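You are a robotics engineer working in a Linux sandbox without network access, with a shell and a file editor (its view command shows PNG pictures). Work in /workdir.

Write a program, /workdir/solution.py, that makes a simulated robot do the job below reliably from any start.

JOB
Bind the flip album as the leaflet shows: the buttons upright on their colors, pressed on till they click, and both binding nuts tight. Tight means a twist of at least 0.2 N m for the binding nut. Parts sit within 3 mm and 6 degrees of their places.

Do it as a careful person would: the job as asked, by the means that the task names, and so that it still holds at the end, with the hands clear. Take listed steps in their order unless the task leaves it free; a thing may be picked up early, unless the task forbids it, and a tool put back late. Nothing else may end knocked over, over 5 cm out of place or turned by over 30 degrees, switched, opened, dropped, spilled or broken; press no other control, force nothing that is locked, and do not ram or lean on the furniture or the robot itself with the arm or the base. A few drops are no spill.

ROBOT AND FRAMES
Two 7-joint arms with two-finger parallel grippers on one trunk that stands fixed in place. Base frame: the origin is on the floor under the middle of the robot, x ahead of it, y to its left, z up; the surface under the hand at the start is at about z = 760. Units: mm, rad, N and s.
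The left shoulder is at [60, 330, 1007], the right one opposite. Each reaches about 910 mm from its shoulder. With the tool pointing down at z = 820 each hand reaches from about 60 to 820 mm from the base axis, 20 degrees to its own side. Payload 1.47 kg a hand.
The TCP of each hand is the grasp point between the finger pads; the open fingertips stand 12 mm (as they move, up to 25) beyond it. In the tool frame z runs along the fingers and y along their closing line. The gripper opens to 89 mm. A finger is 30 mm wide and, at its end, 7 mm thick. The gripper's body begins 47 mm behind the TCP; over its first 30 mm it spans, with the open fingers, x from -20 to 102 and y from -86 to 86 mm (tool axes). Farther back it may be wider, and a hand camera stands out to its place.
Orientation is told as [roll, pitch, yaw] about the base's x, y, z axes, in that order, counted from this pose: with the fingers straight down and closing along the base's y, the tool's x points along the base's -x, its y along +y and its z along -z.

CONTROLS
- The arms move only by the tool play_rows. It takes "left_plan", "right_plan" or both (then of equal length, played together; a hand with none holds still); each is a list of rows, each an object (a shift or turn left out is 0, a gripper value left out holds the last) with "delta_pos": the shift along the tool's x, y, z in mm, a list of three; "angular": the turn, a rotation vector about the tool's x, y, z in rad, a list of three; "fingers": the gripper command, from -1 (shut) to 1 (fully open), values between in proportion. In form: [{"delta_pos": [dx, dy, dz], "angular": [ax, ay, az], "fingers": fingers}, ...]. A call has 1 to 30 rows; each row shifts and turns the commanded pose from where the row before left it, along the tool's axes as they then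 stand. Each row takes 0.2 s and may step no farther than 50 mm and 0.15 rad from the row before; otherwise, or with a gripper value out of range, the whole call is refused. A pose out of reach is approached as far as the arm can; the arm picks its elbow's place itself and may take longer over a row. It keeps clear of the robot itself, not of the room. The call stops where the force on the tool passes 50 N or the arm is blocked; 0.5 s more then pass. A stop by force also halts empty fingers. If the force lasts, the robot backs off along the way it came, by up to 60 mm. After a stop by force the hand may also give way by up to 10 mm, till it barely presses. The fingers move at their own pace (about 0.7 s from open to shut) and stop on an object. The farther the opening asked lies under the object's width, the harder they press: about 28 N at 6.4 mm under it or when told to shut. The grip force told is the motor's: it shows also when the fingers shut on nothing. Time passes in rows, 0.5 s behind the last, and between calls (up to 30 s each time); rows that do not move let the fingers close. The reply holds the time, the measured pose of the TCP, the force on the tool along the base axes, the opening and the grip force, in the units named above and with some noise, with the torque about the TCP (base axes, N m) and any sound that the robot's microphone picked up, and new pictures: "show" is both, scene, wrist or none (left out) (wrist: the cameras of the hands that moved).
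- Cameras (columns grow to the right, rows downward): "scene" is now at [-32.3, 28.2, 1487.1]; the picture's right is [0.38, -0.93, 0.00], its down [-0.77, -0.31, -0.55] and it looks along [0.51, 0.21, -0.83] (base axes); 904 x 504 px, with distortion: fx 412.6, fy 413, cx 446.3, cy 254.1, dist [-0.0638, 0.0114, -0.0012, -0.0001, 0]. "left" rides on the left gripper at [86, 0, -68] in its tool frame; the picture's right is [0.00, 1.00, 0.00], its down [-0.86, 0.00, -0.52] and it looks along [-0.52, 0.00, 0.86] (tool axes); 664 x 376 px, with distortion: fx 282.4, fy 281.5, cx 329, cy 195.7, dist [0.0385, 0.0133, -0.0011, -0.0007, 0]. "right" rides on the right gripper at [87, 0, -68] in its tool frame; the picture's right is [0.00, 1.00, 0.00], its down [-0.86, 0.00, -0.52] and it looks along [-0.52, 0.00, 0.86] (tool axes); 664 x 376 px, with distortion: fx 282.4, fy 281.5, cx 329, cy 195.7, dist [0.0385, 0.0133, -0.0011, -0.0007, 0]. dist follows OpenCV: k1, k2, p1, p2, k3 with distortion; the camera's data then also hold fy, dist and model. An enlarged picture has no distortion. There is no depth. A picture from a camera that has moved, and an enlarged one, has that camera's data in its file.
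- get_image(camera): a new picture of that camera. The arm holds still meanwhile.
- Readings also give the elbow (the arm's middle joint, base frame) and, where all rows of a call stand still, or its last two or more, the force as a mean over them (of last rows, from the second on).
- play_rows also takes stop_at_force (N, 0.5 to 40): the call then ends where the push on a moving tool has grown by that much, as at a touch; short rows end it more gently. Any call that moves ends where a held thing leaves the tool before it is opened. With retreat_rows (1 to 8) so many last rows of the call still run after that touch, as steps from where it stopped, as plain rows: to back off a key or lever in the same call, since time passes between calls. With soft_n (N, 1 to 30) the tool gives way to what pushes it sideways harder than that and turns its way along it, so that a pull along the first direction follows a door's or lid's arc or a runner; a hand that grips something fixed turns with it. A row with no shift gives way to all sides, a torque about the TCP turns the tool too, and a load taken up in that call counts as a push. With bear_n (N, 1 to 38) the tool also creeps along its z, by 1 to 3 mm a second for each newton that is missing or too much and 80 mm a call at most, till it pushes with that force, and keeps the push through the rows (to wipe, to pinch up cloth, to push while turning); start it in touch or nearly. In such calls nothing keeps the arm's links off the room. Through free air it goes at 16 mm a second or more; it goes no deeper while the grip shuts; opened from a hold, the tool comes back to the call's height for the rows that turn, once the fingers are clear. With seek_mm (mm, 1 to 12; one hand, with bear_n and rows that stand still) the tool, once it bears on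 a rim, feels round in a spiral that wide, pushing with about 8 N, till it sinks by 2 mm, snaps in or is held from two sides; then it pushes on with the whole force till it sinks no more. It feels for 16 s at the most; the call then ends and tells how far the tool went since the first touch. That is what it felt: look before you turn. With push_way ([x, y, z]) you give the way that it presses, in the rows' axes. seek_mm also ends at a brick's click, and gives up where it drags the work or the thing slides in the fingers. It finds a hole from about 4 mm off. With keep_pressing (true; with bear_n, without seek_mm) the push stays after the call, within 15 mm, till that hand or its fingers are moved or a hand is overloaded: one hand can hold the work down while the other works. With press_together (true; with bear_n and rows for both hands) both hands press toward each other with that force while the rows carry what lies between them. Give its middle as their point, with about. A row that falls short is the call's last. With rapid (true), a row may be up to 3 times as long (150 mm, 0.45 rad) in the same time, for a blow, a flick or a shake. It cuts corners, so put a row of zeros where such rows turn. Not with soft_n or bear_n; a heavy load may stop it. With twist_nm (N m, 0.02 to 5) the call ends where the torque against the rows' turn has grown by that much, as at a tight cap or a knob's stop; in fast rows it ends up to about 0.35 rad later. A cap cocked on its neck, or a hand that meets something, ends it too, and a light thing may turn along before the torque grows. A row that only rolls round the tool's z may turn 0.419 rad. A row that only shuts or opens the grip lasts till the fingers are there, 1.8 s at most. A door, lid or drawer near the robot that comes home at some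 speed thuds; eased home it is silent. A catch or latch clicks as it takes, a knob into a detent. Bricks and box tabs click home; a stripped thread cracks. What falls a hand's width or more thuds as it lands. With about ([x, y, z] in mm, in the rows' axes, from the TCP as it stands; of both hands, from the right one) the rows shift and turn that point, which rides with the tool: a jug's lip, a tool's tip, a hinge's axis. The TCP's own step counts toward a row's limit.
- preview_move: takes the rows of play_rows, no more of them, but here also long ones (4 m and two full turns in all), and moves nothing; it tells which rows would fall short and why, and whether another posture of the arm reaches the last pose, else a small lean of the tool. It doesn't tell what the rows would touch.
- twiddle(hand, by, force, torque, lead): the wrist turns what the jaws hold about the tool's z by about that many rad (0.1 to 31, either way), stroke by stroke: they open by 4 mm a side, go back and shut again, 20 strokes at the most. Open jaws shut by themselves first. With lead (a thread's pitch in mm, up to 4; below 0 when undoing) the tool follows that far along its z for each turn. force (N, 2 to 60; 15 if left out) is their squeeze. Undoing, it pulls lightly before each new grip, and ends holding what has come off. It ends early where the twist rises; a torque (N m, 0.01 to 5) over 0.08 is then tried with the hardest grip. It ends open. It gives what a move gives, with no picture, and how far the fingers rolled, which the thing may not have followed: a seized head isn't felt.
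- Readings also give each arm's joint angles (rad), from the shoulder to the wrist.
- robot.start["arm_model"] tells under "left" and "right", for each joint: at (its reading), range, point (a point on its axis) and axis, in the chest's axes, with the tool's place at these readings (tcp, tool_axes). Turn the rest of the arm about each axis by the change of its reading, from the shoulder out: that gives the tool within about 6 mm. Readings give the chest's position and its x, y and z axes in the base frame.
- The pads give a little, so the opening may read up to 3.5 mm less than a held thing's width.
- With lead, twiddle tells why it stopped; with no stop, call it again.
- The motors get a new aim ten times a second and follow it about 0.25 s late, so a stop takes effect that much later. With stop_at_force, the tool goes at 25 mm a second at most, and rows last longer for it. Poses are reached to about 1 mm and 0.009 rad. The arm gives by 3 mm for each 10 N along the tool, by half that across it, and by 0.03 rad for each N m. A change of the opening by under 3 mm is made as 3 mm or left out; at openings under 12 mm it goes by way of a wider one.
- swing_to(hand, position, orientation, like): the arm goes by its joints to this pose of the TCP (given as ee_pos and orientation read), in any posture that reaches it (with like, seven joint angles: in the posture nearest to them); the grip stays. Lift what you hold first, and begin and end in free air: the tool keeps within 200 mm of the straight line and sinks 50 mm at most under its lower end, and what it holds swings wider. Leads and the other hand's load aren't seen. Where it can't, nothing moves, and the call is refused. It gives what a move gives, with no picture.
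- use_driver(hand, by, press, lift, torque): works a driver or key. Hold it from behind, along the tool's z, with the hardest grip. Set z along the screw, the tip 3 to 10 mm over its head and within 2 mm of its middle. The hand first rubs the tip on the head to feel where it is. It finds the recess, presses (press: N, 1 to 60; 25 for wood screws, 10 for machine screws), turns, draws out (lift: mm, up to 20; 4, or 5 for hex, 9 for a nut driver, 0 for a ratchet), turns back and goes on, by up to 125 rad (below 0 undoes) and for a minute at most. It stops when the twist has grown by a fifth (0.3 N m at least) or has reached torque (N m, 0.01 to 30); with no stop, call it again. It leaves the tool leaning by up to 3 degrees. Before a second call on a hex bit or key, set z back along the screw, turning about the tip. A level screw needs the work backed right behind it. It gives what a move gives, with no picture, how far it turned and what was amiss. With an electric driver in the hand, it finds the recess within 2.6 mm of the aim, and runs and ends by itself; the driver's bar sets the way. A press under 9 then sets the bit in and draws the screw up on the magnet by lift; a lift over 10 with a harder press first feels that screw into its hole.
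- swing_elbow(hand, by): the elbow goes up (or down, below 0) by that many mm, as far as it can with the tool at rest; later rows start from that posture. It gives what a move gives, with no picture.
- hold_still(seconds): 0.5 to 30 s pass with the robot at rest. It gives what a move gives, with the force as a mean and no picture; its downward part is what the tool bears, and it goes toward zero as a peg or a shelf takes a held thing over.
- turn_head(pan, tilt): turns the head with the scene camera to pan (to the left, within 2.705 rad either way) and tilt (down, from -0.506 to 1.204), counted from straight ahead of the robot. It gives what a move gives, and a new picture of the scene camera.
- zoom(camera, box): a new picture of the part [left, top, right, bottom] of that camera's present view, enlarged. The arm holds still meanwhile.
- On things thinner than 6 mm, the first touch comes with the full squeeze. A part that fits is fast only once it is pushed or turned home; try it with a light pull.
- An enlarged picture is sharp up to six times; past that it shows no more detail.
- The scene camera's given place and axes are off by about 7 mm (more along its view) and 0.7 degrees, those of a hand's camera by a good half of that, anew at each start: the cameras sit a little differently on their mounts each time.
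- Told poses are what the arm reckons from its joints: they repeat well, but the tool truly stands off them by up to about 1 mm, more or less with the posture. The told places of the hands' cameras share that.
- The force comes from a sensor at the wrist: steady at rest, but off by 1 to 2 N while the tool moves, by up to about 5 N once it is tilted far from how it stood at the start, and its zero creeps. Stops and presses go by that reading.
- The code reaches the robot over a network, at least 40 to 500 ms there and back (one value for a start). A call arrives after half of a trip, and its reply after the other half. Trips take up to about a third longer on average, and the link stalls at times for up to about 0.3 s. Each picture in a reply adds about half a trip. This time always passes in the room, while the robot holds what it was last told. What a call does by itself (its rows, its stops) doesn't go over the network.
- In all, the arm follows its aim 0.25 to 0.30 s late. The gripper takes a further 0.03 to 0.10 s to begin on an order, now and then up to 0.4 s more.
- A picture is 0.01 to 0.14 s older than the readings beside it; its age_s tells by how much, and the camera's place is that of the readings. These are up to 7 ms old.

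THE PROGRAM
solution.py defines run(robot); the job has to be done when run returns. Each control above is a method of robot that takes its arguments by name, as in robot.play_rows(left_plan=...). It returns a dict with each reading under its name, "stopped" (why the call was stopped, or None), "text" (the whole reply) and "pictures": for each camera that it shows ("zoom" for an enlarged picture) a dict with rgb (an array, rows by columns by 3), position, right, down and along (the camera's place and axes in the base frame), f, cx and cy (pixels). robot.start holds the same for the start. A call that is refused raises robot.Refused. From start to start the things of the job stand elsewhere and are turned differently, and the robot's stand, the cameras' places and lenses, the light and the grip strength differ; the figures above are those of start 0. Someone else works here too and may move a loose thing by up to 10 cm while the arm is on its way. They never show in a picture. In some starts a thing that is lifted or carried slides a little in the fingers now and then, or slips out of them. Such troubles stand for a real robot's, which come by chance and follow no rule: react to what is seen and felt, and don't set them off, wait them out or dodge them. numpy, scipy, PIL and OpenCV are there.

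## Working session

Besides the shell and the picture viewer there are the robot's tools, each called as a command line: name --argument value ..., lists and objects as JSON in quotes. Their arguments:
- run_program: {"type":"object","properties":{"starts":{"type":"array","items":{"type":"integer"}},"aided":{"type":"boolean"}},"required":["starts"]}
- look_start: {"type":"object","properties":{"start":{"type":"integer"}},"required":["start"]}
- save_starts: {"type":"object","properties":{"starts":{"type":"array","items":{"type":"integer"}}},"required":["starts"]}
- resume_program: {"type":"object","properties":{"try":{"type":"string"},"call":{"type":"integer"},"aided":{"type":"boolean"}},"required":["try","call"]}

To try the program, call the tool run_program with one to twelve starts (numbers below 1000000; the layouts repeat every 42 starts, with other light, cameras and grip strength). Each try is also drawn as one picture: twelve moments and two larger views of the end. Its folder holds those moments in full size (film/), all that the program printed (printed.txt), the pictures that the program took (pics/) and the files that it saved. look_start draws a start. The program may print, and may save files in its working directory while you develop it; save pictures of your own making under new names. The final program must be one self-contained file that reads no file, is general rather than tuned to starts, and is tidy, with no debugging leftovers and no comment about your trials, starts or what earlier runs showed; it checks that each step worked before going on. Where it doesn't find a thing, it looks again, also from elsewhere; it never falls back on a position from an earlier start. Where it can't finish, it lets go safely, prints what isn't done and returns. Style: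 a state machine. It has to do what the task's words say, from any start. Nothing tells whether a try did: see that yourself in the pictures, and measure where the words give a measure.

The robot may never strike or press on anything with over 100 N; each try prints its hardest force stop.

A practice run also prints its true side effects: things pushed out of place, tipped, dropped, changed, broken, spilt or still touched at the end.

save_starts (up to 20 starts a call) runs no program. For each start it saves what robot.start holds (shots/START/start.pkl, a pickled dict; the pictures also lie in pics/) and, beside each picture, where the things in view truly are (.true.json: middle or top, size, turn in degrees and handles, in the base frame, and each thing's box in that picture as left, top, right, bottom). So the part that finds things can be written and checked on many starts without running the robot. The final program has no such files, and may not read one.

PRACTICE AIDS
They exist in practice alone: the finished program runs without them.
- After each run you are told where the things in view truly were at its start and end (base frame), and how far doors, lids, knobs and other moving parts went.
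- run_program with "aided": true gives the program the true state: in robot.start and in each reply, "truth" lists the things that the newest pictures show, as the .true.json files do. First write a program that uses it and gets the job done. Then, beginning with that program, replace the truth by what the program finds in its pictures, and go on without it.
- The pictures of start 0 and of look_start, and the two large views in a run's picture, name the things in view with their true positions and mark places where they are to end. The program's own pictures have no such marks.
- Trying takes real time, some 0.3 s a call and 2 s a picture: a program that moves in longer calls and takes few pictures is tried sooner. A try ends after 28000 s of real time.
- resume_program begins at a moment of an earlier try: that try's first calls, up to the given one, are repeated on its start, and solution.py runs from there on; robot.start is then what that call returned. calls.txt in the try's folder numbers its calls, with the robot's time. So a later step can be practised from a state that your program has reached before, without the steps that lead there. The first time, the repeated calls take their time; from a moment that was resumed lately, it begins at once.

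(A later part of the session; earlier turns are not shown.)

```bash
cd /workdir; cat src/50_hand.py src/60_plan.py; cat dev/wrap.py
```

```text
# ---------------------------------------------------------------- the robot

def fingertip(opening):
    """How far the fingertips stand beyond the TCP."""
    return np.sqrt(55 ** 2 - (opening / 2 - 9) ** 2) - 30.04


def finger_command(opening):
    return float(np.clip(2 * opening / FULL_OPENING - 1, -1, 1))


def finger_outline(opening):
    """The fingers' edges that the hand camera sees, in the tool frame."""
    z, edges = fingertip(opening) - 0.18 * ((opening - 20) / 69) ** 2, []
    for s in (-1, 1):
        y = s * (opening / 2 + 0.06)
        edges += [line((14.6, y + s * 2.5, z - 0.33), (14.6, y + s * 6, z - 0.33), 0.5),
                  line((16, y + s * 6.85, z - 3), (16, y + s * 6.85, z - 13), 0.7),
                  line((-11, y, z - 0.53), (11, y, z - 0.53), 1.0),
                  line((-14.86, y, z - 6), (-14.86, y, z - 32), 1.0),
                  line((7.66, y + s * 13.87, z - 5.19), (7.66, y + s * 13.87, z - 14.19), 0.7),
                  line((7.66, y + s * 8, z - 3.19), (7.66, y + s * 10.5, z - 3.19), 0.4)]
    return joined(*edges)


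@lru_cache(None)
def gripper_body(width, opening):
    """Points on the gripper's underside, in the tool frame, as it goes from opening to width."""
    z, inner, outer = fingertip(width), width / 2, opening / 2
    side = np.vstack([
        lattice(span(-15.5, 15.5, 2.5), span(inner + 0.5, outer + 6.8, 2.5), [z]),
        lattice([-15.5, 15.5], [inner + 0.5, outer + 6.8], span(z - 4, z - 40, 4)),
        lattice(span(-8, 8, 4), [outer + 10.5, outer + 14], [z - 5]),
        *(lattice(span(-15, 15, 5), span(outer + near, outer + far, 5), [z - rise])
          for near, far, rise in ((0, 20, 41), (20, 32, 50), (32, 53, 60)))])
    return np.vstack([side, side * (1, -1, 1), lattice(span(-28, 28, 6), span(-54, 54, 6), [-47]),
                      lattice(span(30, 104, 6), span(-30, 30, 6), [-55]),
                      lattice([-50, 50, 104], [-50, 50], [-100])])


def tool_at(place, yaw, lean=(0, 0, 0)):
    return pose(place, lean) @ level(0, 0, 0, yaw) @ DOWN


def heading(tool):
    return yaw_of(tool @ DOWN)


class Link:
    """The robot's controls; keeps the latest readings and the sounds heard."""

    def __init__(self, robot):
        self.robot, self.now = robot, dict(robot.start)
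        self.lenses = dict(robot.start['pictures'])
        self.heard = ''

    def call(self, control, **arguments):
        try:
            reply = getattr(self.robot, control)(**arguments)
        except self.robot.Refused as refusal:
            raise Setback(f'{control} was refused: {refusal}') from refusal
        self.now.update(reply)
        self.heard += str(reply.get('heard') or '')
        return reply

    def zoom(self, camera, camera_pose, points):
        """An enlarged picture of the part of a camera's view that holds these points."""
        lens = self.lenses[camera]
        size = np.array(lens['rgb'].shape[1::-1])
        d = moved(np.linalg.inv(camera_pose), points)
        ray = np.clip(d[:, :2] / np.maximum(d[:, 2:], 1.0), -1.5, 1.5)
        uv = ray * (1 + lens['dist'][0] * (ray * ray).sum(1, keepdims=True)) * lens['f'] + (lens['cx'], lens['cy'])
        extent = size * np.clip((np.ptp(uv, axis=0) / size).max(), 1 / 6, 1)
        corner = np.clip((uv.min(0) + uv.max(0) - extent) / 2, 0, size - extent)
        return self.call('zoom', camera=camera, box=[int(v) for v in (*corner, *(corner + extent))])['pictures']['zoom']


Load = namedtuple('Load', 'kind pose width')  # a held part, with its pose in the tool frame


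class Hand:
    """One arm with its gripper and camera."""

    def __init__(self, link, name):
        self.link, self.name = link, name
        self.side = 1 if name == 'left' else -1
        self.shoulder = SHOULDER * (1, self.side, 1)
        self.mount = pose(CAMERA_PLACE, (0, -CAMERA_TILT, 0)) @ level(0, 0, 0, np.pi / 2)
        self.calibrated = False
        self.aim = self.pose    # where the tool should stand, given what it was last told
        self.load, self.lost = None, False

    def reading(self, name):
        return self.link.now[f'{self.name}_{name}']

    @property
    def pose(self):
        return pose(self.reading('ee_pos'), Rotation.from_euler('xyz', self.reading('orientation')).as_rotvec()) @ DOWN

    @property
    def opening(self):
        return self.reading('gripper_width')

    @property
    def push(self):
        return self.reading('ft_force')[2]

    @property
    def carried(self):
        return Part(self.load.kind, self.pose @ self.load.pose)

    def body(self, opening=None):
        """Points on the gripper, as it goes to that opening, and on its load, in the tool frame."""
        points = gripper_body(*sorted((round(self.opening), round(opening or self.opening))))
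        return np.vstack([points, moved(self.load.pose, self.load.kind.body[::5])]) if self.load else points

    def bearing(self, tool):
        wrist = moved(tool, (0, 0, -WRIST_LENGTH)) - self.shoulder
        return np.arctan2(wrist[1], wrist[0])

    def roll(self, tool):
        """Where the last joint stands in its range at this pose, counted like the yaw."""
        return wrapped(heading(tool) + np.pi - self.bearing(tool))

    def present_roll(self):
        joint = self.side * self.reading('joint angles')[6]
        return joint + wrapped(self.roll(self.pose) - joint)

    def reaches(self, tool):
        wrist = (moved(tool, (0, 0, -WRIST_LENGTH)) - self.shoulder) @ tool[:3, :3]
        return (np.hypot(np.hypot(*wrist[:2]) - SHOULDER_OFFSET, wrist[2]) <= ARM_LENGTH
                and abs(self.roll(tool)) <= MAX_ROLL)

    def rest_pose(self):
        place = PARK * (1, self.side, 1)
        return tool_at(place, np.clip(self.present_roll(), -2, 2) - np.pi + self.bearing(tool_at(place, 0)))

    def way(self, goal, step):
        """Poses on the straight way to goal; the hand turns the way round that its last joint allows."""
        start = self.aim
        turn = wrapped(heading(goal) - heading(start))
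        if abs(turn) > 0.3:
            turn = self.roll(goal) - self.present_roll() + wrapped(self.bearing(goal) - self.bearing(start))
        shift, lean = goal[:3, 3] - start[:3, 3], lean_of(start @ DOWN)
        tip = lean_of(goal @ DOWN) - lean
        n = int(max(np.linalg.norm(shift) / step, (abs(turn) + np.linalg.norm(tip)) / 0.14)) + 1
        return [tool_at(start[:3, 3] + t * shift, heading(start) + t * turn, lean + t * tip)
                for t in np.arange(1, n + 1) / n]

    def play(self, poses, opening=None, touch=None):
        """Moves through the poses, or till the push has grown by touch; returns whether it has."""
        rows, last = [], self.aim
        for goal in poses:
            jump = goal[:3, 3] - last[:3, 3]
            for share in np.linspace(1, 0, int(np.linalg.norm(jump) / 45) + 2)[1:]:
                reached = shifted(goal, -share * jump)
                step, last = np.linalg.inv(last) @ reached, reached
                rows.append({'delta_pos': step[:3, 3].tolist(), 'angular': turn_of(step).tolist()})
        if opening is not None:
            rows[0]['fingers'] = finger_command(opening)
        options = {'stop_at_force': touch} if touch else {}
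        for first in range(0, len(rows), 30):
            stopped = self.link.call('play_rows', **{f'{self.name}_plan': rows[first:first + 30]}, **options)['stopped']
            self.aim = self.pose
            if self.load and not self.holds(self.load.width):
                kind, self.load, self.lost = self.load.kind, None, True
                raise Setback(f'the {kind.name} slipped out of the fingers')
            if stopped and touch and 'force' in stopped:
                return True
            if stopped:
                raise Setback(stopped)
        miss = np.linalg.inv(last) @ self.pose
        if np.linalg.norm(miss[:3, 3]) > 15:
            raise Setback(f'the {self.name} arm fell short')
        if np.linalg.norm(miss[:3, 3]) < 2.5 and np.linalg.norm(turn_of(miss)) < 0.02:
            self.aim = last @ pose(0.4 * miss[:3, 3], 0.3 * turn_of(miss))
        return False

    def go(self, goal, step=25.0, touch=None):
        return self.play(self.way(goal, step), touch=touch)

    def travel(self, goal, relief, opening=None):
        """Goes over everything in the way, and ends at goal or as far over it as keeps it clear."""
        body = self.body(opening)
        poses = [shifted(T, -relief.board[:3, 0] * relief.overreach(moved(T, body)))
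                 for T in (self.aim, *self.way(goal, 25.0))]
        lifts = [max(0, CLEARANCE - relief.room(points, 8), LOWEST_TRAVEL - points[:, 2].min())
                 for points in (moved(T, body) for T in poses)]
        lifts = np.array(lifts) + [T[2, 3] for T in poses]
        ridge = np.minimum(np.maximum.accumulate(lifts), np.maximum.accumulate(lifts[::-1])[::-1])
        ridge[:-1] = np.maximum(ridge[:-1], ridge[1:])
        self.play([raised(T, z - T[2, 3]) for T, z in zip(poses, ridge)], opening)

    def approach(self, goal, up, heights, touch=TOUCH):
        """Comes down along up toward goal, righting itself at each of these heights, till it touches
        something. Returns the height at which it ends."""
        free = self.push
        for height in heights:
            ahead = (self.pose[:3, 3] - goal[:3, 3]) @ up - height
            if self.go(shifted(goal, height * up), np.clip(ahead / 8, 0.7, 5.0), touch) or self.push - free > touch / 2:
                break
        return (self.pose[:3, 3] - goal[:3, 3]) @ up

    def ease(self):
        """Backs off till the hand no longer presses down."""
        for _ in range(3):
            if self.push > TOUCH:
                self.go(raised(self.aim, GIVE * (self.push - 1)))

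    def grip(self, opening):
        self.link.call('play_rows', **{f'{self.name}_plan': [{'fingers': finger_command(opening)}]})

    def holds(self, width):
        return width - 4 < self.opening < width + 4

    def release(self):
        """Lets go of the load, and returns it as it lies."""
        part, width = self.carried, self.load.width
        self.load = None
        self.grip(width + RELEASE)
        return part

    def sighting_poses(self, tools, points, room):
        """Those of the tool's poses at which the camera sees these points with so much room past the hand."""
        body = cKDTree(self.body())
        for tool in tools:
            ahead = moved(np.linalg.inv(tool @ self.mount), points)
            rays = moved(self.mount, np.linspace(0.3 * ahead, ahead, 40))
            if np.all(np.abs(ahead[:, :2]) < np.multiply((1.0, 0.55), ahead[:, 2:])) and body.query(rays)[0].min() > room:
                yield tool

    def view(self, points, margin):
        """An enlarged picture of these points, with a margin round them."""
        corners = np.vstack([points + side for side in ring(margin, 8)])
        picture = self.link.zoom(self.name, self.pose @ self.mount, corners)
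        return View(picture, self.pose @ self.mount)

    def view_past(self, points, margin):
        """The same of things beyond the hand: what the fingers and their load hide is left out."""
        view, y, z = self.view(points, margin), self.opening / 2, fingertip(self.opening)
        finger = np.vstack([lattice([-15.5, 16.5], [y, y + 7.5], [z, z - 50]), lattice([-8, 8], [y + 15], [z - 3, z - 50])])
        for side in (-1, 1):
            view.hide(moved(self.pose, finger * (1, side, 1)))
        if self.load:
            view.hide(self.carried.body)
        return view

    def calibrate(self):
        """Finds how the camera truly sits on the hand from the look of the fingers."""
        views = []
        for opening in (FULL_OPENING, 50, 20):
            self.grip(opening)
            outline = finger_outline(self.opening)
            views.append(self.view(moved(self.pose, outline[0]), 12))
            views[-1].outline, views[-1].camera = outline, self.mount
        seen, score = refine(views, lambda view, _: view.outline, np.eye(4), (4, 4, 4, 0.005, 0.005, 0.005),
                             (8, 7, 6, 4, 2.5, 1.5, 0.8, 0.5))
        if score < 0.6:
            raise Setback(f'the {self.name} camera does not show its fingers clearly')
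        self.mount, self.calibrated = np.linalg.inv(seen) @ self.mount, True


# ---------------------------------------------------------------- planning

Grasp = namedtuple('Grasp', 'hand tool width gap')    # the tool's pose is in the part's frame
Plan = namedtuple('Plan', 'part grasp goal binds')    # binds: the goal is the part's place in the album
PITCHES = (0, *(sign * pitch for pitch in (0.08, 0.18, 0.3, 0.45, 0.6) for sign in (1, -1)))
APPROACHES = ((12, 3, 0.0), (6, 1, 1.5))              # the opening over the width, the room round it, a penalty


@lru_cache(None)
def grips(kind):
    """All ways to hold a kind of part: the tool's poses in the part's frame, the widths and the penalties."""
    ways = [(level(*hold.centre, turn) @ DOWN @ pose(turn=(0, pitch, 0)) @ level(offset, 0, depth - fingertip(hold.width)),
             hold.width, hold.cost + 1.5 * abs(pitch) + 0.3 * (hold.depths[0] - depth) + abs(offset) / 16)
            for hold in kind.holds
            for turn, pitch, depth, offset in product(hold.headings, PITCHES, hold.depths, hold.offsets)]
    return [np.array(column) for column in zip(*ways)]


def tool_tilt(tools):
    return np.arccos(np.clip(-tools[..., 2, 2], -1, 1))


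class Planner:
    """Finds ways to move one part. The first of the hands is preferred; so are closing lines other than
    the shunned ones."""

    def __init__(self, bench, hands, shunned, part, ignoring=()):
        self.bench, self.hands, self.shunned, self.part = bench, hands, shunned, part
        self.relief = bench.relief(without=[part, *ignoring])

    def room(self, grasp, T, gap, margin):
        """How far the gripper stays over everything when it holds the part at T."""
        tool = T @ grasp.tool
        if not (grasp.hand.reaches(tool) and grasp.hand.reaches(raised(tool, 60))):
            return -np.inf
        return self.relief.room(moved(tool, gripper_body(grasp.width, grasp.width + gap)), margin)

    def grasps(self, T, makeshift, most_pitch=np.inf):
        """The proper or the makeshift grasps by which the part can be picked up at T, best first."""
        tools, widths, costs = grips(self.part.kind)
        placed = T @ tools
        usable = np.flatnonzero(((costs >= MAKESHIFT) == makeshift) & (tool_tilt(tools) <= most_pitch + 0.001)
                                & (tool_tilt(placed) <= MOST_TOOL_TILT))
        costs = costs + 2.5 * tool_tilt(placed) + sum(1.5 * (np.abs(placed[:, :3, 1] @ line) > 0.9) for line in self.shunned)
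        totals = costs[usable, None, None] + np.array([0, 0.5])[:, None] + [cost for _, _, cost in APPROACHES]
        for k, hand, approach in zip(*np.unravel_index(np.argsort(totals, axis=None, kind='stable'), totals.shape)):
            gap, margin, _ = APPROACHES[approach]
            grasp = Grasp(self.hands[hand], tools[usable[k]], widths[usable[k]], gap)
            if self.room(grasp, T, gap, margin) >= 0.2:
                yield grasp

    def fits(self, grasp, seat):
        """Whether the part, held like that, can be brought to this pose in the album."""
        kind = self.part.kind
        return self.room(grasp, seat, 1, kind.seat_margin) >= -kind.seat_drop

    def direct(self, T, makeshift=False):
        """A plan that takes the part from T straight into the album."""
        kind = self.part.kind
        seats = [self.bench.seat().pose @ level(0, 0, 0, turn) for turn in kind.seat_turns]
        for grasp in self.grasps(T, makeshift, kind.seat_tilt):
            best_roll = MAX_ROLL if kind is NUT else grasp.hand.roll(T @ grasp.tool) / 2
            for seat in sorted(seats, key=lambda seat: abs(grasp.hand.roll(seat @ grasp.tool) - best_roll)):
                if self.fits(grasp, seat):
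                    return Plan(self.part, grasp, seat, True)
        return None

    def free_spots(self):
        """Level poses on the bare board: the roomy ones first, and of those the ones near the album."""
        kind, board = self.part.kind, self.bench.board
        body, spots = kind.body[::23], []
        for x, y, _ in lattice(span(-90, 90, 10), span(-360, 360, 15), [0]):
            for turn in ALL_ROUND[::2]:
                spot = level(x, y, kind.depth, turn)
                if np.all(np.abs(moved(spot, body)[:, :2]) < np.array(BOARD_HALF) - 20):
                    margins = [m for m in (8, 20, 30) if self.relief.room(moved(board @ spot, body), m) > -0.5]
                    if margins:
                        spots.append((np.hypot(x, y) - 6 * margins[-1], board @ spot))
                    elif kind.round:
                        break
        return [spot for _, spot in sorted(spots, key=lambda spot: spot[0])]

    def relay(self, grasps, onward=True):
        """A plan that sets the part down on a free spot; with onward, on one from where it can be bound."""
        grasps = [*islice((grasp for grasp in grasps if MOST_DROP + self.part.kind.depth + moved(
            grasp.tool, gripper_body(grasp.width, grasp.width + RELEASE))[:, 2].min() > 0.1), 12)]
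        verdicts = {}
        for grasp, (index, spot) in product(grasps, enumerate(self.free_spots() if grasps else [])):
            room = self.room(grasp, spot, RELEASE, 4)
            if room >= -MOST_DROP and abs(grasp.hand.roll(spot @ grasp.tool)) < 2:
                if onward and index not in verdicts and len(verdicts) < 40:
                    verdicts[index] = self.direct(spot) or self.part.kind.depth < 4 and self.direct(spot, True)
                if not onward or verdicts.get(index):
                    return Plan(self.part, grasp, raised(spot, max(0, -room)), False)
        return None


def viewpoints(hand, relief, target, first_heading, distance):
    """Poses from which a hand's camera has a clear view of a point, best first."""
    outward = np.cross((0, 0, 1), hand.shoulder - target)
    for tilt, turn in product((0, 0.2, 0.4, 0.6), sorted(wrapped(ALL_ROUND), key=abs)):
        tool = tool_at(target, first_heading + turn, tilt * outward / np.linalg.norm(outward)) @ level(-20, 0, -distance)
        sight = np.linspace(target, (tool @ hand.mount)[:3, 3], 80)[3:]
        if (hand.reaches(tool) and relief.room(sight, 3) > 0
                and relief.room(moved(tool, gripper_body(LOOKING_OPENING, LOOKING_OPENING)), 8) >= CLEARANCE):
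            yield tool




# ================================================================ development wrapper
import pickle, time, traceback, builtins
print = builtins.print
np.set_printoptions(precision=2, suppress=True, linewidth=220)
_log = open('log.txt', 'w')
_job = None
_views = []
def log(*a):
    print(f"{_job.link.now['t']:7.1f}", *a, file=_log, flush=True)
def desc(T): return f'{T[:3,3]} yaw {np.degrees(yaw_of(T)):.1f} lean {np.round(np.degrees(lean_of(T)[:2]),1)}'
def truth_of(part):
    n = part.kind.name
    tt = [t for t in (_job.link.now.get('truth') or []) if t['name'].split()[0] == n.split()[0] or n in t['name']]
    if not tt: return ''
    c = part.middle + (part.pose[:3, 2] * 3 if 'page' in n else part.pose[:3, 2] * 2.2 if 'cover' in n else 0)
    t = min(tt, key=lambda t: np.linalg.norm(c - t['centre']))
    return f"| err {c - t['centre']} true yaw {t['yaw']} tilt {t['tilt']}"
def keep(tag, view, kind, T):
    _views.append(dict(tag=tag, t=_job.link.now['t'], jpg=cv2.imencode('.png', view.rgb)[1], camera=view.camera, f=view.f, centre=view.centre,
                       hidden=cv2.imencode('.png', view.hidden)[1], kind=kind, T=T, done=_job.bench.done, album=_job.bench.album, truth=_job.link.now.get('truth'), tool=_job.hand.pose, opening=_job.hand.opening))
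_measure, _find_album, _sightings, _find_mark = measure, find_album, sightings, find_mark
_quiet = [False]
def measure(view, part, *a, **k):
    s = _measure(view, part, *a, **k)
    if not _quiet[0]:
        d = np.linalg.inv(part.pose) @ s.part.pose
        log(f'   measure#{len(_views)}', part.kind.name, f'{s.score:.2f}', 'shift', s.part.pose[:3, 3] - part.pose[:3, 3], f'turn {np.degrees(turn_of(d))}', desc(s.part.pose), truth_of(s.part))
        keep('measure', view, part.kind.name, (part.pose, s.part.pose))
    return s
def find_mark(hand, outline, T, *within):
    global locate
    l0 = locate
    def l1(view, *a, **k):
        o = l0(view, *a, **k)
        log(f'   mark#{len(_views)} {o[1]:.2f} shift', o[0][:3, 3] - T[:3, 3]); keep('mark', view, outline.__name__, (T, o[0])); return o
    locate = l1
    try: return _find_mark(hand, outline, T, *within)
    finally: locate = l0
def find_album(hand, bench, within):
    T = _find_album(hand, bench, within)
    log('   album shift', T[:3, 3] - bench.album[:3, 3], desc(T))
    return T
_refine = refine
def refine(views, outline, T, spread, reaches):
    o = _refine(views, outline, T, spread, reaches)
    if tuple(reaches) == (0.8, 0.5, 0.3):
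        k = _job.hand.load.kind
        log(f'   holes#{len(_views)} {o[1]:.2f} shift', o[0][:3, 3] - T[:3, 3], 'turn', np.degrees(turn_of(np.linalg.inv(T) @ o[0])), truth_of(Part(k, o[0])))
        for v in views: keep('holes', v, k.name, (T, o[0]))
    return o
def sightings(charts, wanted, known):
    _quiet[0] = True
    try: out = _sightings(charts, wanted, known)
    finally: _quiet[0] = False
    log(f'   sightings#{len(_views)}', len(out), 'of', sum(wanted.values()), 'missing', [k.name for k in wanted - Counter(s.part.kind for s in out)])
    for s in out:
        if len(out) < 6 or s.part.kind.round: log('      ', s.part.kind.name, f'{s.score:.2f}', desc(np.linalg.inv(_job.bench.board) @ s.part.pose))
    for c in charts: keep('chart', c.view, 'chart', (c.relief.board, c.frame))
    return out
def run(robot):
    global _job, print
    job = _job = Job(robot)
    call = job.link.call
    ncalls = [0]
    def logged(control, **k):
        r = call(control, **k); ncalls[0] += 1
        h = next((n for n in ('left', 'right') if n + '_plan' in k or k.get('hand') == n), None)
        if h:
            log(f'      c{ncalls[0]}', control[:4], h[0], len(k.get(h + '_plan', [])), k.get('stop_at_force', ''), np.array(r[h + '_ee_pos']), np.array(r[h + '_orientation']), 'F', np.array(r[h + '_ft_force']), 'w', r[h + '_gripper_width'], r[h + '_grasp_force'],
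                r.get('heard') or '', r.get('fingers rolled', ''), (r['stopped'] or '')[:110])
        return r
    job.link.call = logged
    def traced(name):
        f = getattr(job, name)
        def g():
            log(name.upper(), f'step {job.bench.done if job.bench else -1} (after call {ncalls[0]})')
            t0 = time.process_time()
            try: nxt = f()
            except Setback as e:
                log('!! SETBACK', e); raise
            if name == 'choose' and job.plan and job.bench.done < 18:
                p = job.plan; g_ = p.grasp
                log('   plan', p.part.kind.name, g_.hand.name, 'binds' if p.binds else 'RELAY', 'gap', g_.gap, 'w', g_.width, 'G', desc(g_.tool @ DOWN), 'tool', desc(p.part.pose @ g_.tool @ DOWN), 'goal', desc(p.goal), f'cpu {time.process_time()-t0:.1f}')
            if name == 'calibrate': pass
            return nxt
        return g
    for name in 'survey register choose look pick carry unload slide set_down align insert press push start_nut tighten let_go check search recover give_up finish'.split():
        if hasattr(job, name): setattr(job, name, traced(name))
    print_ = print
    print = lambda *a: None if str(a[0]).startswith('Setback') else print_(*a)
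    try: job.run()
    except Exception:
        log(traceback.format_exc()); print(traceback.format_exc()[-600:])
    log('END', job.bench and job.bench.done)
    pickle.dump(_views, open('views.pkl', 'wb'))
```

```bash
cd /workdir; cat src/15_outline.py src/20_view.py src/40_survey.py
```

```text
# ---------------------------------------------------------------- outlines (points, tangents) and solids

def joined(*outlines):
    return tuple(np.vstack(group) for group in zip(*outlines))


def line(a, b, pitch=2.0):
    a, b = np.array(a, float), np.array(b, float)
    length = np.linalg.norm(b - a)
    n = max(1, round(length / pitch))
    return a + (np.arange(n)[:, None] + 0.5) / n * (b - a), np.tile((b - a) / length, (n, 1))


def polygon(corners, pitch=0.55):
    points = np.array([(*map(float, corner.split(',')), 0) for corner in corners.split()])
    return joined(*(line(a, b, pitch) for a, b in zip(points, np.roll(points, 1, 0))))


def arc(x, y, z, radius, middle=0.0, half=np.pi, pitch=1.0):
    n = max(6, round(2 * half * radius / pitch))
    a = middle + half * (2 * (np.arange(n) + 0.5) / n - 1)
    return (np.c_[x + radius * np.cos(a), y + radius * np.sin(a), np.full(n, z)],
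            np.c_[-np.sin(a), np.cos(a), np.zeros(n)])


def box(x, y, z, half_x, half_y, corner=3.0, pitch=2.0, eye=None, depth=0.0):
    """A level rectangle; with eye and depth, the silhouette of the block under it."""
    sides = []
    for s in (-1, 1):
        zx, zy = (z - depth * (eye is not None and s * (eye[k] - (x, y)[k]) > (half_x, half_y)[k]) for k in (0, 1))
        sides += [line((x + s * half_x, y - half_y + corner, zx), (x + s * half_x, y + half_y - corner, zx), pitch),
                  line((x - half_x + corner, y + s * half_y, zy), (x + half_x - corner, y + s * half_y, zy), pitch)]
    return joined(*sides)


def facing(eye, x, y, radius):
    """The middle and the half width (angles) of the side of an upright cylinder that shows from eye."""
    away = np.hypot(eye[0] - x, eye[1] - y)
    return np.arctan2(eye[1] - y, eye[0] - x), np.arccos(min(0.99, radius / max(away, 1e-6)))


def flanks(eye, x, y, top, bottom, radius):
    """The two lines that bound an upright cylinder as seen from eye."""
    toward, half = facing(eye, x, y, radius)
    spots = [(x + radius * np.cos(toward + s * half), y + radius * np.sin(toward + s * half)) for s in (-1, 1)]
    return joined(*(line((*spot, top), (*spot, bottom), 1.0) for spot in spots))


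def drum(eye, radius, top, bottom):
    """The silhouette of a cylinder about the z axis."""
    toward, half = facing(eye, 0, 0, radius)
    rims = [arc(0, 0, z, radius, toward + np.pi, np.pi - half) if shown else arc(0, 0, z, radius, toward, half)
            for z, shown in ((top, eye[2] > top), (bottom, eye[2] < bottom))]
    return joined(*rims, flanks(eye, 0, 0, top, bottom, radius))


def knurl(z, radius, middle=0.0, half=np.pi):
    """A toothed rim about the z axis."""
    a = np.arange(2 * NUT_TEETH + 1) * np.pi / NUT_TEETH
    corners = radius * (1 - 0.045 * (np.arange(len(a)) % 2))[:, None] * np.c_[np.cos(a), np.sin(a), 0 * a] + (0, 0, z)
    sides, shown = np.diff(corners, axis=0), np.abs(wrapped(a[1:] - middle)) <= half
    return (corners[:-1] + sides / 2)[shown], (sides / np.linalg.norm(sides, axis=1, keepdims=True))[shown]


def span(low, high, pitch):
    return np.linspace(low, high, int(np.ceil(abs(high - low) / pitch)) + 1)


def lattice(xs, ys, zs):
    return np.stack(np.meshgrid(xs, ys, zs), -1).reshape(-1, 3)


def block(x, y, half_x, half_y, top, bottom=None):
    """Points that fill a block."""
    return lattice(span(x - half_x, x + half_x, 0.9), span(y - half_y, y + half_y, 0.9),
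                   span(top, top if bottom is None else bottom, 3.0))


def cylinder(x, y, radius, top, bottom=None):
    points = block(x, y, radius, radius, top, bottom)
    return points[np.hypot(points[:, 0] - x, points[:, 1] - y) <= radius + 0.2]


# ---------------------------------------------------------------- pictures and edge fitting

def told_camera(picture):
    u, _, v = np.linalg.svd(np.array([picture['right'], picture['down'], picture['along']]).T)
    T = pose(picture['position'])
    T[:3, :3] = u @ v
    return T


class View:
    """A picture, free of distortion, and the pose of the camera that took it."""

    def __init__(self, picture, camera=None):
        self.camera = told_camera(picture) if camera is None else camera
        self.f = picture['f']
        self.centre = np.array([picture['cx'], picture['cy']])
        self.rgb = np.ascontiguousarray(picture['rgb'])
        if picture.get('dist') is not None:
            lens = np.array([[self.f, 0, picture['cx']], [0, self.f, picture['cy']], [0, 0, 1]])
            actual = lens.copy()
            actual[1, 1] = picture.get('fy', self.f)
            self.rgb = cv2.undistort(self.rgb, actual, np.array(picture['dist'], float), None, lens)
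        self.size = np.array(self.rgb.shape[1::-1])
        self.tone = toned(self.rgb, 1.0)
        self.hidden = np.zeros(self.rgb.shape[:2], np.uint8)

    def project(self, points):
        d = (np.asarray(points, float) - self.camera[:3, 3]) @ self.camera[:3, :3]
        return d[..., :2] / np.maximum(d[..., 2:], 1.0) * self.f + self.centre

    def shows(self, uv, border=3):
        inside = np.all((uv >= border) & (uv < self.size - 1 - border), axis=-1)
        u, v = np.moveaxis(np.clip(uv, 0, self.size - 1).astype(int), -1, 0)
        return inside & (self.hidden[v, u] == 0)

    def hide(self, points):
        hull = cv2.convexHull(np.clip(self.project(points), -1e4, 1e4).astype(np.int32))
        cv2.fillConvexPoly(self.hidden, hull, 1)

    def slid(self, T, z):
        """The pose that looks the same as T but lies at height z."""
        ray = T[:3, 3] - self.camera[:3, 3]
        return shifted(T, ray * (z - T[2, 3]) / ray[2])

    def mm_per_pixel(self, point):
        return (point - self.camera[:3, 3]) @ self.camera[:3, 2] / self.f

    def flattened(self, T, half, step):
        """The plane z = 0 of T as seen from above (rows along x, columns along y), and where it shows."""
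        xs, ys = (np.arange(-round(h / step), round(h / step) + 1) * step for h in half)
        uv = self.project(moved(T, np.stack(np.broadcast_arrays(xs[:, None], ys[None], 0.0), -1)))
        shrink = step / self.mm_per_pixel(T[:3, 3])
        source = cv2.GaussianBlur(self.rgb, (0, 0), 0.35 * shrink) if shrink > 1.5 else self.rgb
        flat = cv2.remap(source, uv.astype(np.float32), None, cv2.INTER_LINEAR, borderMode=cv2.BORDER_REPLICATE)
        return flat, self.shows(uv)

    def edges(self, points, tangents, reach):
        """For each model point: the image normal, the offset along it to the best edge, whether the
        point is in sight, and how clear that edge is (0 to 1)."""
        uv = self.project(points)
        along = self.project(points + 0.01 * tangents) - uv
        along /= np.linalg.norm(along, axis=1, keepdims=True) + 1e-12
        normal = along[:, ::-1] * (1, -1)
        steps = np.arange(-reach - 1.5, reach + 1.6, 0.5)
        line = uv[:, None] + steps[None, :, None] * normal[:, None]
        profile = np.mean([cv2.remap(self.tone, (line + k * along[:, None]).astype(np.float32), None,
                                     cv2.INTER_LINEAR, borderMode=cv2.BORDER_REPLICATE)
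                           for k in (-3, -1.5, 0, 1.5, 3)], axis=0)
        slope = np.linalg.norm(profile[:, 2:] - profile[:, :-2], axis=2)
        steps, middle = steps[2:-2], slope[:, 1:-1]
        peak = (middle >= slope[:, :-2]) & (middle >= slope[:, 2:]) & (middle > FAINTEST_EDGE)
        merit = peak * np.sqrt(middle) * np.exp(-(steps / reach) ** 2)
        i, j = np.arange(len(uv)), merit.argmax(1)
        a, b, c = slope[i, j], slope[i, j + 1], slope[i, j + 2]
        offset = steps[j] + np.clip(0.25 * (a - c) / np.minimum(a - 2 * b + c, -1e-6), -0.5, 0.5)
        shown = self.shows(uv)
        return normal, offset, shown, (shown & (merit[i, j] > 0)) * b * b / (b * b + FAIR_EDGE ** 2)


def toned(rgb, blur):
    """Brightness on a scale on which edges in shadow count nearly as much as lit ones."""
    return cv2.GaussianBlur(16 * np.sqrt(rgb.astype(np.float32) + 4), (0, 0), blur)


def refine(views, outline, T, spread, reaches):
    """Fits the pose T of an outline to the edges in the views.

    outline(view, eye) gives points and tangents in the thing's frame; spread tells how far T may be off
    (three shifts, three turns); reaches are the search widths in mm. Returns the pose and the share of
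    the outline that lies on edges.
    """
    spread = np.array(spread, float)
    nudges = np.eye(6) * (0.05, 0.05, 0.05, 0.001, 0.001, 0.001)
    x = np.zeros(6)
    for reach in (*reaches, reaches[-1]):
        now, columns = T @ pose(x[:3], x[3:]), []
        for view in views:
            points, tangents = outline(view, moved(np.linalg.inv(now), view.camera[:3, 3]))
            pixels = max(2.0, reach / view.mm_per_pixel(now[:3, 3]))
            normal, *found = view.edges(moved(now, points), tangents @ now[:3, :3].T, pixels)
            uv = view.project(moved(now, points))
            slopes = [((view.project(moved(T @ pose(*np.split(x + n, 2)), points)) - uv) * normal).sum(1) / n.max()
                      for n in nudges]
            columns.append((np.array(slopes).T, *found))
        J, gap, shown, clear = map(np.concatenate, zip(*columns))
        if clear.sum() < 8:
            return T, 0.0
        step, scale = np.zeros(6), max(0.5, pixels / 4)
        for _ in range(6):
            weight = clear / (scale ** 2 + (gap - J @ step) ** 2)
            step = np.linalg.solve(J.T @ (J * weight[:, None]) + np.diag(spread ** -2),
                                   J.T @ (gap * weight) - x / spread ** 2)
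        x += step
    on_edge = np.abs(gap - J @ step) < max(1.0, 0.15 / views[0].mm_per_pixel(T[:3, 3]))
    return T @ pose(x[:3], x[3:]), clear[on_edge].sum() / shown.sum()


def edge_field(flat, shown):
    """Edge directions (as the cosine and sine of the doubled angle), at about equal weight for all edges."""
    tone = toned(flat, 0.7)
    dx, dy = (cv2.Sobel(tone, cv2.CV_32F, *order, scale=1 / 8) for order in ((0, 1), (1, 0)))
    weight = cv2.erode(shown.astype(np.uint8), np.ones((5, 5))) / ((dx * dx + dy * dy).sum(2) + CLEAR_EDGE ** 2)
    return [cv2.GaussianBlur((c.sum(2) * weight).astype(np.float32), (0, 0), 0.7)
            for c in (dx * dx - dy * dy, 2 * dx * dy)]


def match(field, step, outline, yaws, eye):
    """How well an outline, as it looks from eye, fits at each cell of an edge field, and at which yaw best."""
    best, best_yaw = np.full(field[0].shape, -1, np.float32), np.zeros(field[0].shape, np.float32)
    for yaw in yaws:
        spun = level(0, 0, 0, yaw)
        points, tangents = (a @ spun[:3, :3].T for a in outline(eye @ spun[:3, :3]))
        flat, ahead = ((eye + (p - eye) * eye[2] / (eye[2] - p[:, 2:]))[:, :2]
                       for p in (points, points + 0.01 * tangents))
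        angle = 2 * np.arctan2(*(ahead - flat).T[::-1]) + np.pi
        cells = np.round(flat / step).astype(int)
        half = np.abs(cells).max(0)
        score = 0
        for channel, weights in zip(field, (np.cos(angle), np.sin(angle))):
            kernel = np.zeros(2 * half + 1, np.float32)
            np.add.at(kernel, tuple((cells + half).T), weights / len(points))
            score = score + cv2.filter2D(channel, -1, kernel, borderType=cv2.BORDER_CONSTANT)
        best_yaw[score > best] = yaw
        best = np.maximum(best, score)
    return best, best_yaw


def peaks(score, step, gap, count):
    """The highest places of a map, at least gap mm apart, as (score, x, y, cell) counted from its middle."""
    score, found = score.copy(), []
    for _ in range(count):
        cell = np.unravel_index(score.argmax(), score.shape)
        found.append((float(score[cell]), *((np.array(cell) - np.array(score.shape) // 2) * step), cell))
        cv2.circle(score, (int(cell[1]), int(cell[0])), int(gap / step), -9.0, -1)
    return found


def locate(view, outline, guesses, within, yaws, spread, step=0.6, tries=3):
    """Searches round each guessed pose, in its plane, and fits the best finds. Returns pose and score."""
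    finds = []
    for guess in guesses:
        eye = moved(np.linalg.inv(guess), view.camera[:3, 3])
        extent = np.max([np.abs(moved(level(0, 0, 0, yaw), outline(eye)[0])) for yaw in yaws], axis=(0, 1))
        field = edge_field(*view.flattened(guess, extent[:2] + extent[2] + within + 2, step))
        score, yaw = match(field, step, outline, yaws, eye)
        near = tuple(slice(n // 2 - int(within / step), n // 2 + int(within / step) + 1) for n in score.shape)
        finds += [(value, guess @ level(x, y, 0, yaw[near][cell]))
                  for value, x, y, cell in peaks(score[near], step, 4 * step, max(2, tries // len(guesses)))]
    finds.sort(key=lambda find: -find[0])
    reaches = step * np.array([2.0, 1.4, 0.9, 0.7])
    return max((refine([view], lambda _, eye: outline(eye), T, spread, reaches) for _, T in finds[:tries]),
               key=lambda fit: fit[1])


# ---------------------------------------------------------------- finding the board and the parts

Sighting = namedtuple('Sighting', 'score part view')
Hint = namedtuple('Hint', 'value kind pose chart')
BOARD_SPREAD = (10, 10, 10, 0.012, 0.012, 0.02)


def find_board(view):
    """The board's pose in a wide picture, or None."""
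    middle = view.slid(view.camera @ level(0, 0, 1), BOARD_Z)
    T, score = locate(view, board_outline, [level(*middle[:3, 3])], 400, np.radians(np.arange(-20, 21)),
                      BOARD_SPREAD, step=5.0)
    return T if score > 0.75 else None


def fit_board(views, board):
    """Fits the board's rim against the dark table."""
    tones = [view.tone for view in views]
    for view in views:
        view.tone = toned(np.minimum(view.rgb, 0.25 * np.percentile(view.rgb, 85, axis=(0, 1))), 1.0)
    board, _ = refine(views, lambda _, eye: board_outline(eye), board, BOARD_SPREAD, (25, 20, 14, 10, 6, 4, 2))
    for view, tone in zip(views, tones):
        view.tone = tone
    return refine(views, lambda _, eye: board_outline(eye), board, BOARD_SPREAD, (1.5, 1.0))[0]


def measure(view, part, within, yaws, leans=None):
    """Fits a part within so many mm of its pose and near one of these turns; if it doesn't fit well, also
    at these leans (by default those at which it may lie)."""
    kind, T = part.kind, part.pose
    step = max(0.5 if kind.round else 0.8, 1.3 * view.mm_per_pixel(T[:3, 3]))
    fit = locate(view, kind.outline, [T], within, yaws, kind.spread, step)
    if not kind.round and tilt_of(T) < 0.02:
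        flat = locate(view, kind.outline, [T], within, yaws, (2, 2, 0.4, 0.003, 0.003, 0.03), step)
        flat = refine([view], lambda _, eye: kind.outline(eye), flat[0], kind.spread, (0.5 * step,))
        fit = flat if flat[1] > fit[1] - 0.02 else fit
    leans = [(0, 0, 0), *kind.leans] if leans is None else leans
    if len(leans) and fit[1] < kind.least_score + 0.1:
        guesses = [pose(part.middle, lean) @ level(0, 0, kind.depth / 2, yaw_of(T)) for lean in leans]
        other = locate(view, kind.outline, guesses, within, yaws, kind.spread, step, tries=5)
        fit = other if other[1] > fit[1] + 0.03 else fit
    in_sight = view.shows(view.project(moved(fit[0], kind.body[::7]))).mean()
    return Sighting(fit[1] * min(1.0, in_sight / 0.7), Part(kind, fit[0]), view)


def find_mark(hand, outline, T, within, depth=0.01):
    """Where a mark of the album shows in a close picture: within so many mm of T, and about depth off its plane."""
    view = hand.view(moved(T, outline(np.zeros(3))[0]), within)
    found, score = locate(view, outline, [T], within, (0.0,), (2, 2, depth, 0.001, 0.001, 0.001), step=0.3, tries=6)
    if score < 0.6:
        raise Setback('the album does not show clearly')
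    return found[:3, 3]


def find_album(hand, bench, within):
    """The album's pose, from its marks."""
    album, marks = bench.album, bench.marks()
    if bench.seat().kind in BUTTONS:
        found = [find_mark(hand, field_outline, marks[0], min(within, 10), 0.5)]
    else:
        found = [find_mark(hand, tip_outline, mark, within) for mark in marks]
    places = moved(np.linalg.inv(album), [mark[:3, 3] for mark in marks])
    if len(found) == 2:
        eye, across = (hand.pose @ hand.mount)[:3, 3], found[1] - found[0]
        found = eye + (found - eye) * 2 * POST_Y / np.linalg.norm(across)
        album = level(0, 0, 0, np.arctan2(-across[0], across[1]))
    album = shifted(album, (found - moved(album, places)).mean(0))
    if abs(album[2, 3] - ALBUM_Z) > 4:
        raise Setback('the album does not sit in its jig')
    return album


def settled(sighting, relief, within):
    """The part slid along the line of sight till it rests on something, if that is within so many mm."""
    _, part, view = sighting
    T = part.pose
    if tilt_of(T) < 0.05:
        T = levelled(T)
    shifts = sorted(np.arange(-within, within + 0.1, 0.25), key=abs)
    body = part.kind.body[::7] * (0.9, 0.9, 1)
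    for U in (view.slid(T, T[2, 3] + shift) for shift in shifts):
        if abs(relief.room(moved(U, body))) <= 0.15:
            return Part(part.kind, U)
    return Part(part.kind, T)


class Chart:
    """What one view shows of a stretch of the workplace, seen from above in the plane of the parts' tops."""
    STEP = 1.25

    def __init__(self, view, relief, middle, half):
        self.view, self.relief = view, relief
        self.frame = relief.board @ level(*middle, 11)
        self.eye = moved(np.linalg.inv(self.frame), view.camera[:3, 3])
        flat, self.shown = view.flattened(self.frame, half, self.STEP)
        self.field = edge_field(flat, self.shown)
        bare, shown = view.flattened(relief.board, np.array(BOARD_HALF) - 5, 4.0)
        self.wood = np.median(bare[shown] if shown.any() else flat.reshape(-1, 3), axis=0) + 4
        self.colour, self.light = self.coloured(flat)
        cells = np.moveaxis(np.indices(self.shown.shape), 0, -1) - np.array(self.shown.shape) // 2
        self.places = moved(self.frame, np.dstack([cells * self.STEP, np.zeros(self.shown.shape)]))
        self.open = self.shown & (middle[0] + cells[..., 0] * self.STEP < WALL_X)

    def coloured(self, rgb):
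        share = (rgb + 4.0) / self.wood
        return share[..., :2] / share.mean(-1, keepdims=True), share.mean(-1)

    def cover(self, part):
        """Leaves what this part hides out of the search for colours."""
        hull = cv2.convexHull(self.view.project(part.body[::7]).astype(np.int32))
        mask = cv2.fillConvexPoly(np.zeros_like(self.view.hidden), hull, 1)
        self.open &= cv2.remap(mask, self.view.project(self.places).astype(np.float32), None, cv2.INTER_NEAREST) == 0

    def matches(self, outline, yaws, count, gap, bonus=0.0):
        score, yaw = match(self.field, self.STEP, outline, yaws, self.eye)
        return [(value, self.frame @ level(x, y, 0, yaw[cell]))
                for value, x, y, cell in peaks((score + bonus) * self.open, self.STEP, gap, count) if value > 0.25]

    def sheet_hints(self):
        for value, T in self.matches(lambda _: box(0, 0, 0, 29, 60), HALF_ROUND, 5, 40):
            bands = [self.view.flattened(T @ level(s * POST_X, 0, 0), (6, 30), 2.0)[0] for s in (-1, 1)]
            colours = [self.coloured(np.median(band, axis=(0, 1)))[0] for band in bands]
            for kind in {min([BACK_COVER, *SHEETS], key=lambda kind: kind.unlike(colour)) for colour in colours}:
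                yield Hint(value - min(map(kind.unlike, colours)), kind, T, self)

    def hints(self, kind):
        if kind is SPACER:
            for value, T in self.matches(SPACER.outline, HALF_ROUND, 8, 12):
                strip = self.view.flattened(T, (3, 50), 2.0)[0]
                if self.coloured(np.percentile(strip, 75, axis=(0, 1)))[1] < 0.6:
                    yield Hint(value, kind, T, self)
            return
        alike = np.exp(-(kind.unlike(self.colour) / 0.13) ** 2) * (self.light > 0.12) * self.open
        disc = cv2.getStructuringElement(cv2.MORPH_ELLIPSE, (2 * round(kind.radius / self.STEP) + 1,) * 2)
        share = cv2.filter2D(alike.astype(np.float32), -1, disc / disc.sum())
        rim = lambda eye: drum(eye, kind.radius, 0, -min(kind.depth, 9))
        for value, T in self.matches(rim, (0.0,), 4, 22, 0.6 * share):
            if value > 0.6:
                yield Hint(value, kind, T, self)

    def fitted(self, kind, T):
        """Fits a part whose top shows at T; it is taken to lie on what the line of sight meets first."""
        for z in np.arange(ALBUM_Z + POST_HEIGHT, TABLE_Z, -1.0):
            top = self.view.slid(T, z + kind.depth)
            if np.median(self.relief.heights(moved(top, ring(4, 6)))) >= z:
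                break
        if kind.round:
            return measure(self.view, Part(kind, top), 7, kind.yaws(np.pi))
        flips = np.arange(0, kind.period, np.pi)
        return measure(self.view, Part(kind, top), 4, np.add.outer(flips, kind.yaws(0.05)).ravel())


def same_place(a, b):
    """Whether two parts lie so that they can only be one and the same thing."""
    return (a.kind.round == b.kind.round and isinstance(a.kind, Sheet) == isinstance(b.kind, Sheet)
            and np.linalg.norm(a.middle[:2] - b.middle[:2]) < (14 if a.kind.round else 10)
            and abs(a.middle[2] - b.middle[2]) < 20)


def confirmed(hints, wanted, known):
    """Follows up the hints, best first, till the wanted parts are found for sure. Known parts are passed by."""
    fits, kept = [], []
    for hint in sorted(hints, key=lambda hint: -hint.value):
        kind = hint.kind
        sure = [s for s in kept if s.part.kind is kind and s.score >= kind.least_score + 0.1]
        tried = [other for other, _ in fits if other.kind is kind]
        if len(sure) >= wanted[kind] or len(tried) >= wanted[kind] + 5 or any(apart(hint.pose, o.pose) < 8 for o in tried):
            continue
        fits.append((hint, hint.chart.fitted(kind, hint.pose)))
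        kept = []
        for _, sighting in sorted(fits, key=lambda fit: fit[0].kind.least_score - fit[1].score - 0.4 * fit[0].value):
            part, others = sighting.part, [s.part for s in kept]
            if (sighting.score >= part.kind.least_score and sum(o.kind is part.kind for o in others) < wanted[part.kind]
                    and not any(same_place(part, other) for other in others + known)):
                kept.append(sighting)
    return kept


def sightings(charts, wanted, known):
    """The wanted parts (so many of each kind) that the charts show, apart from the known ones."""
    hints = [hint for chart in charts if set(wanted) & set(SHEETS) for hint in chart.sheet_hints()]
    hints += [hint for chart in charts if SPACER in wanted for hint in chart.hints(SPACER)]
    found = confirmed(hints, wanted, known)
    for chart, part in product(charts, known + [sighting.part for sighting in found]):
        if part.kind is not SHEETS[-1]:
            chart.cover(part)
    return found + confirmed([hint for chart, kind in product(charts, wanted) if kind.round
                              for hint in chart.hints(kind)], wanted, known)
```

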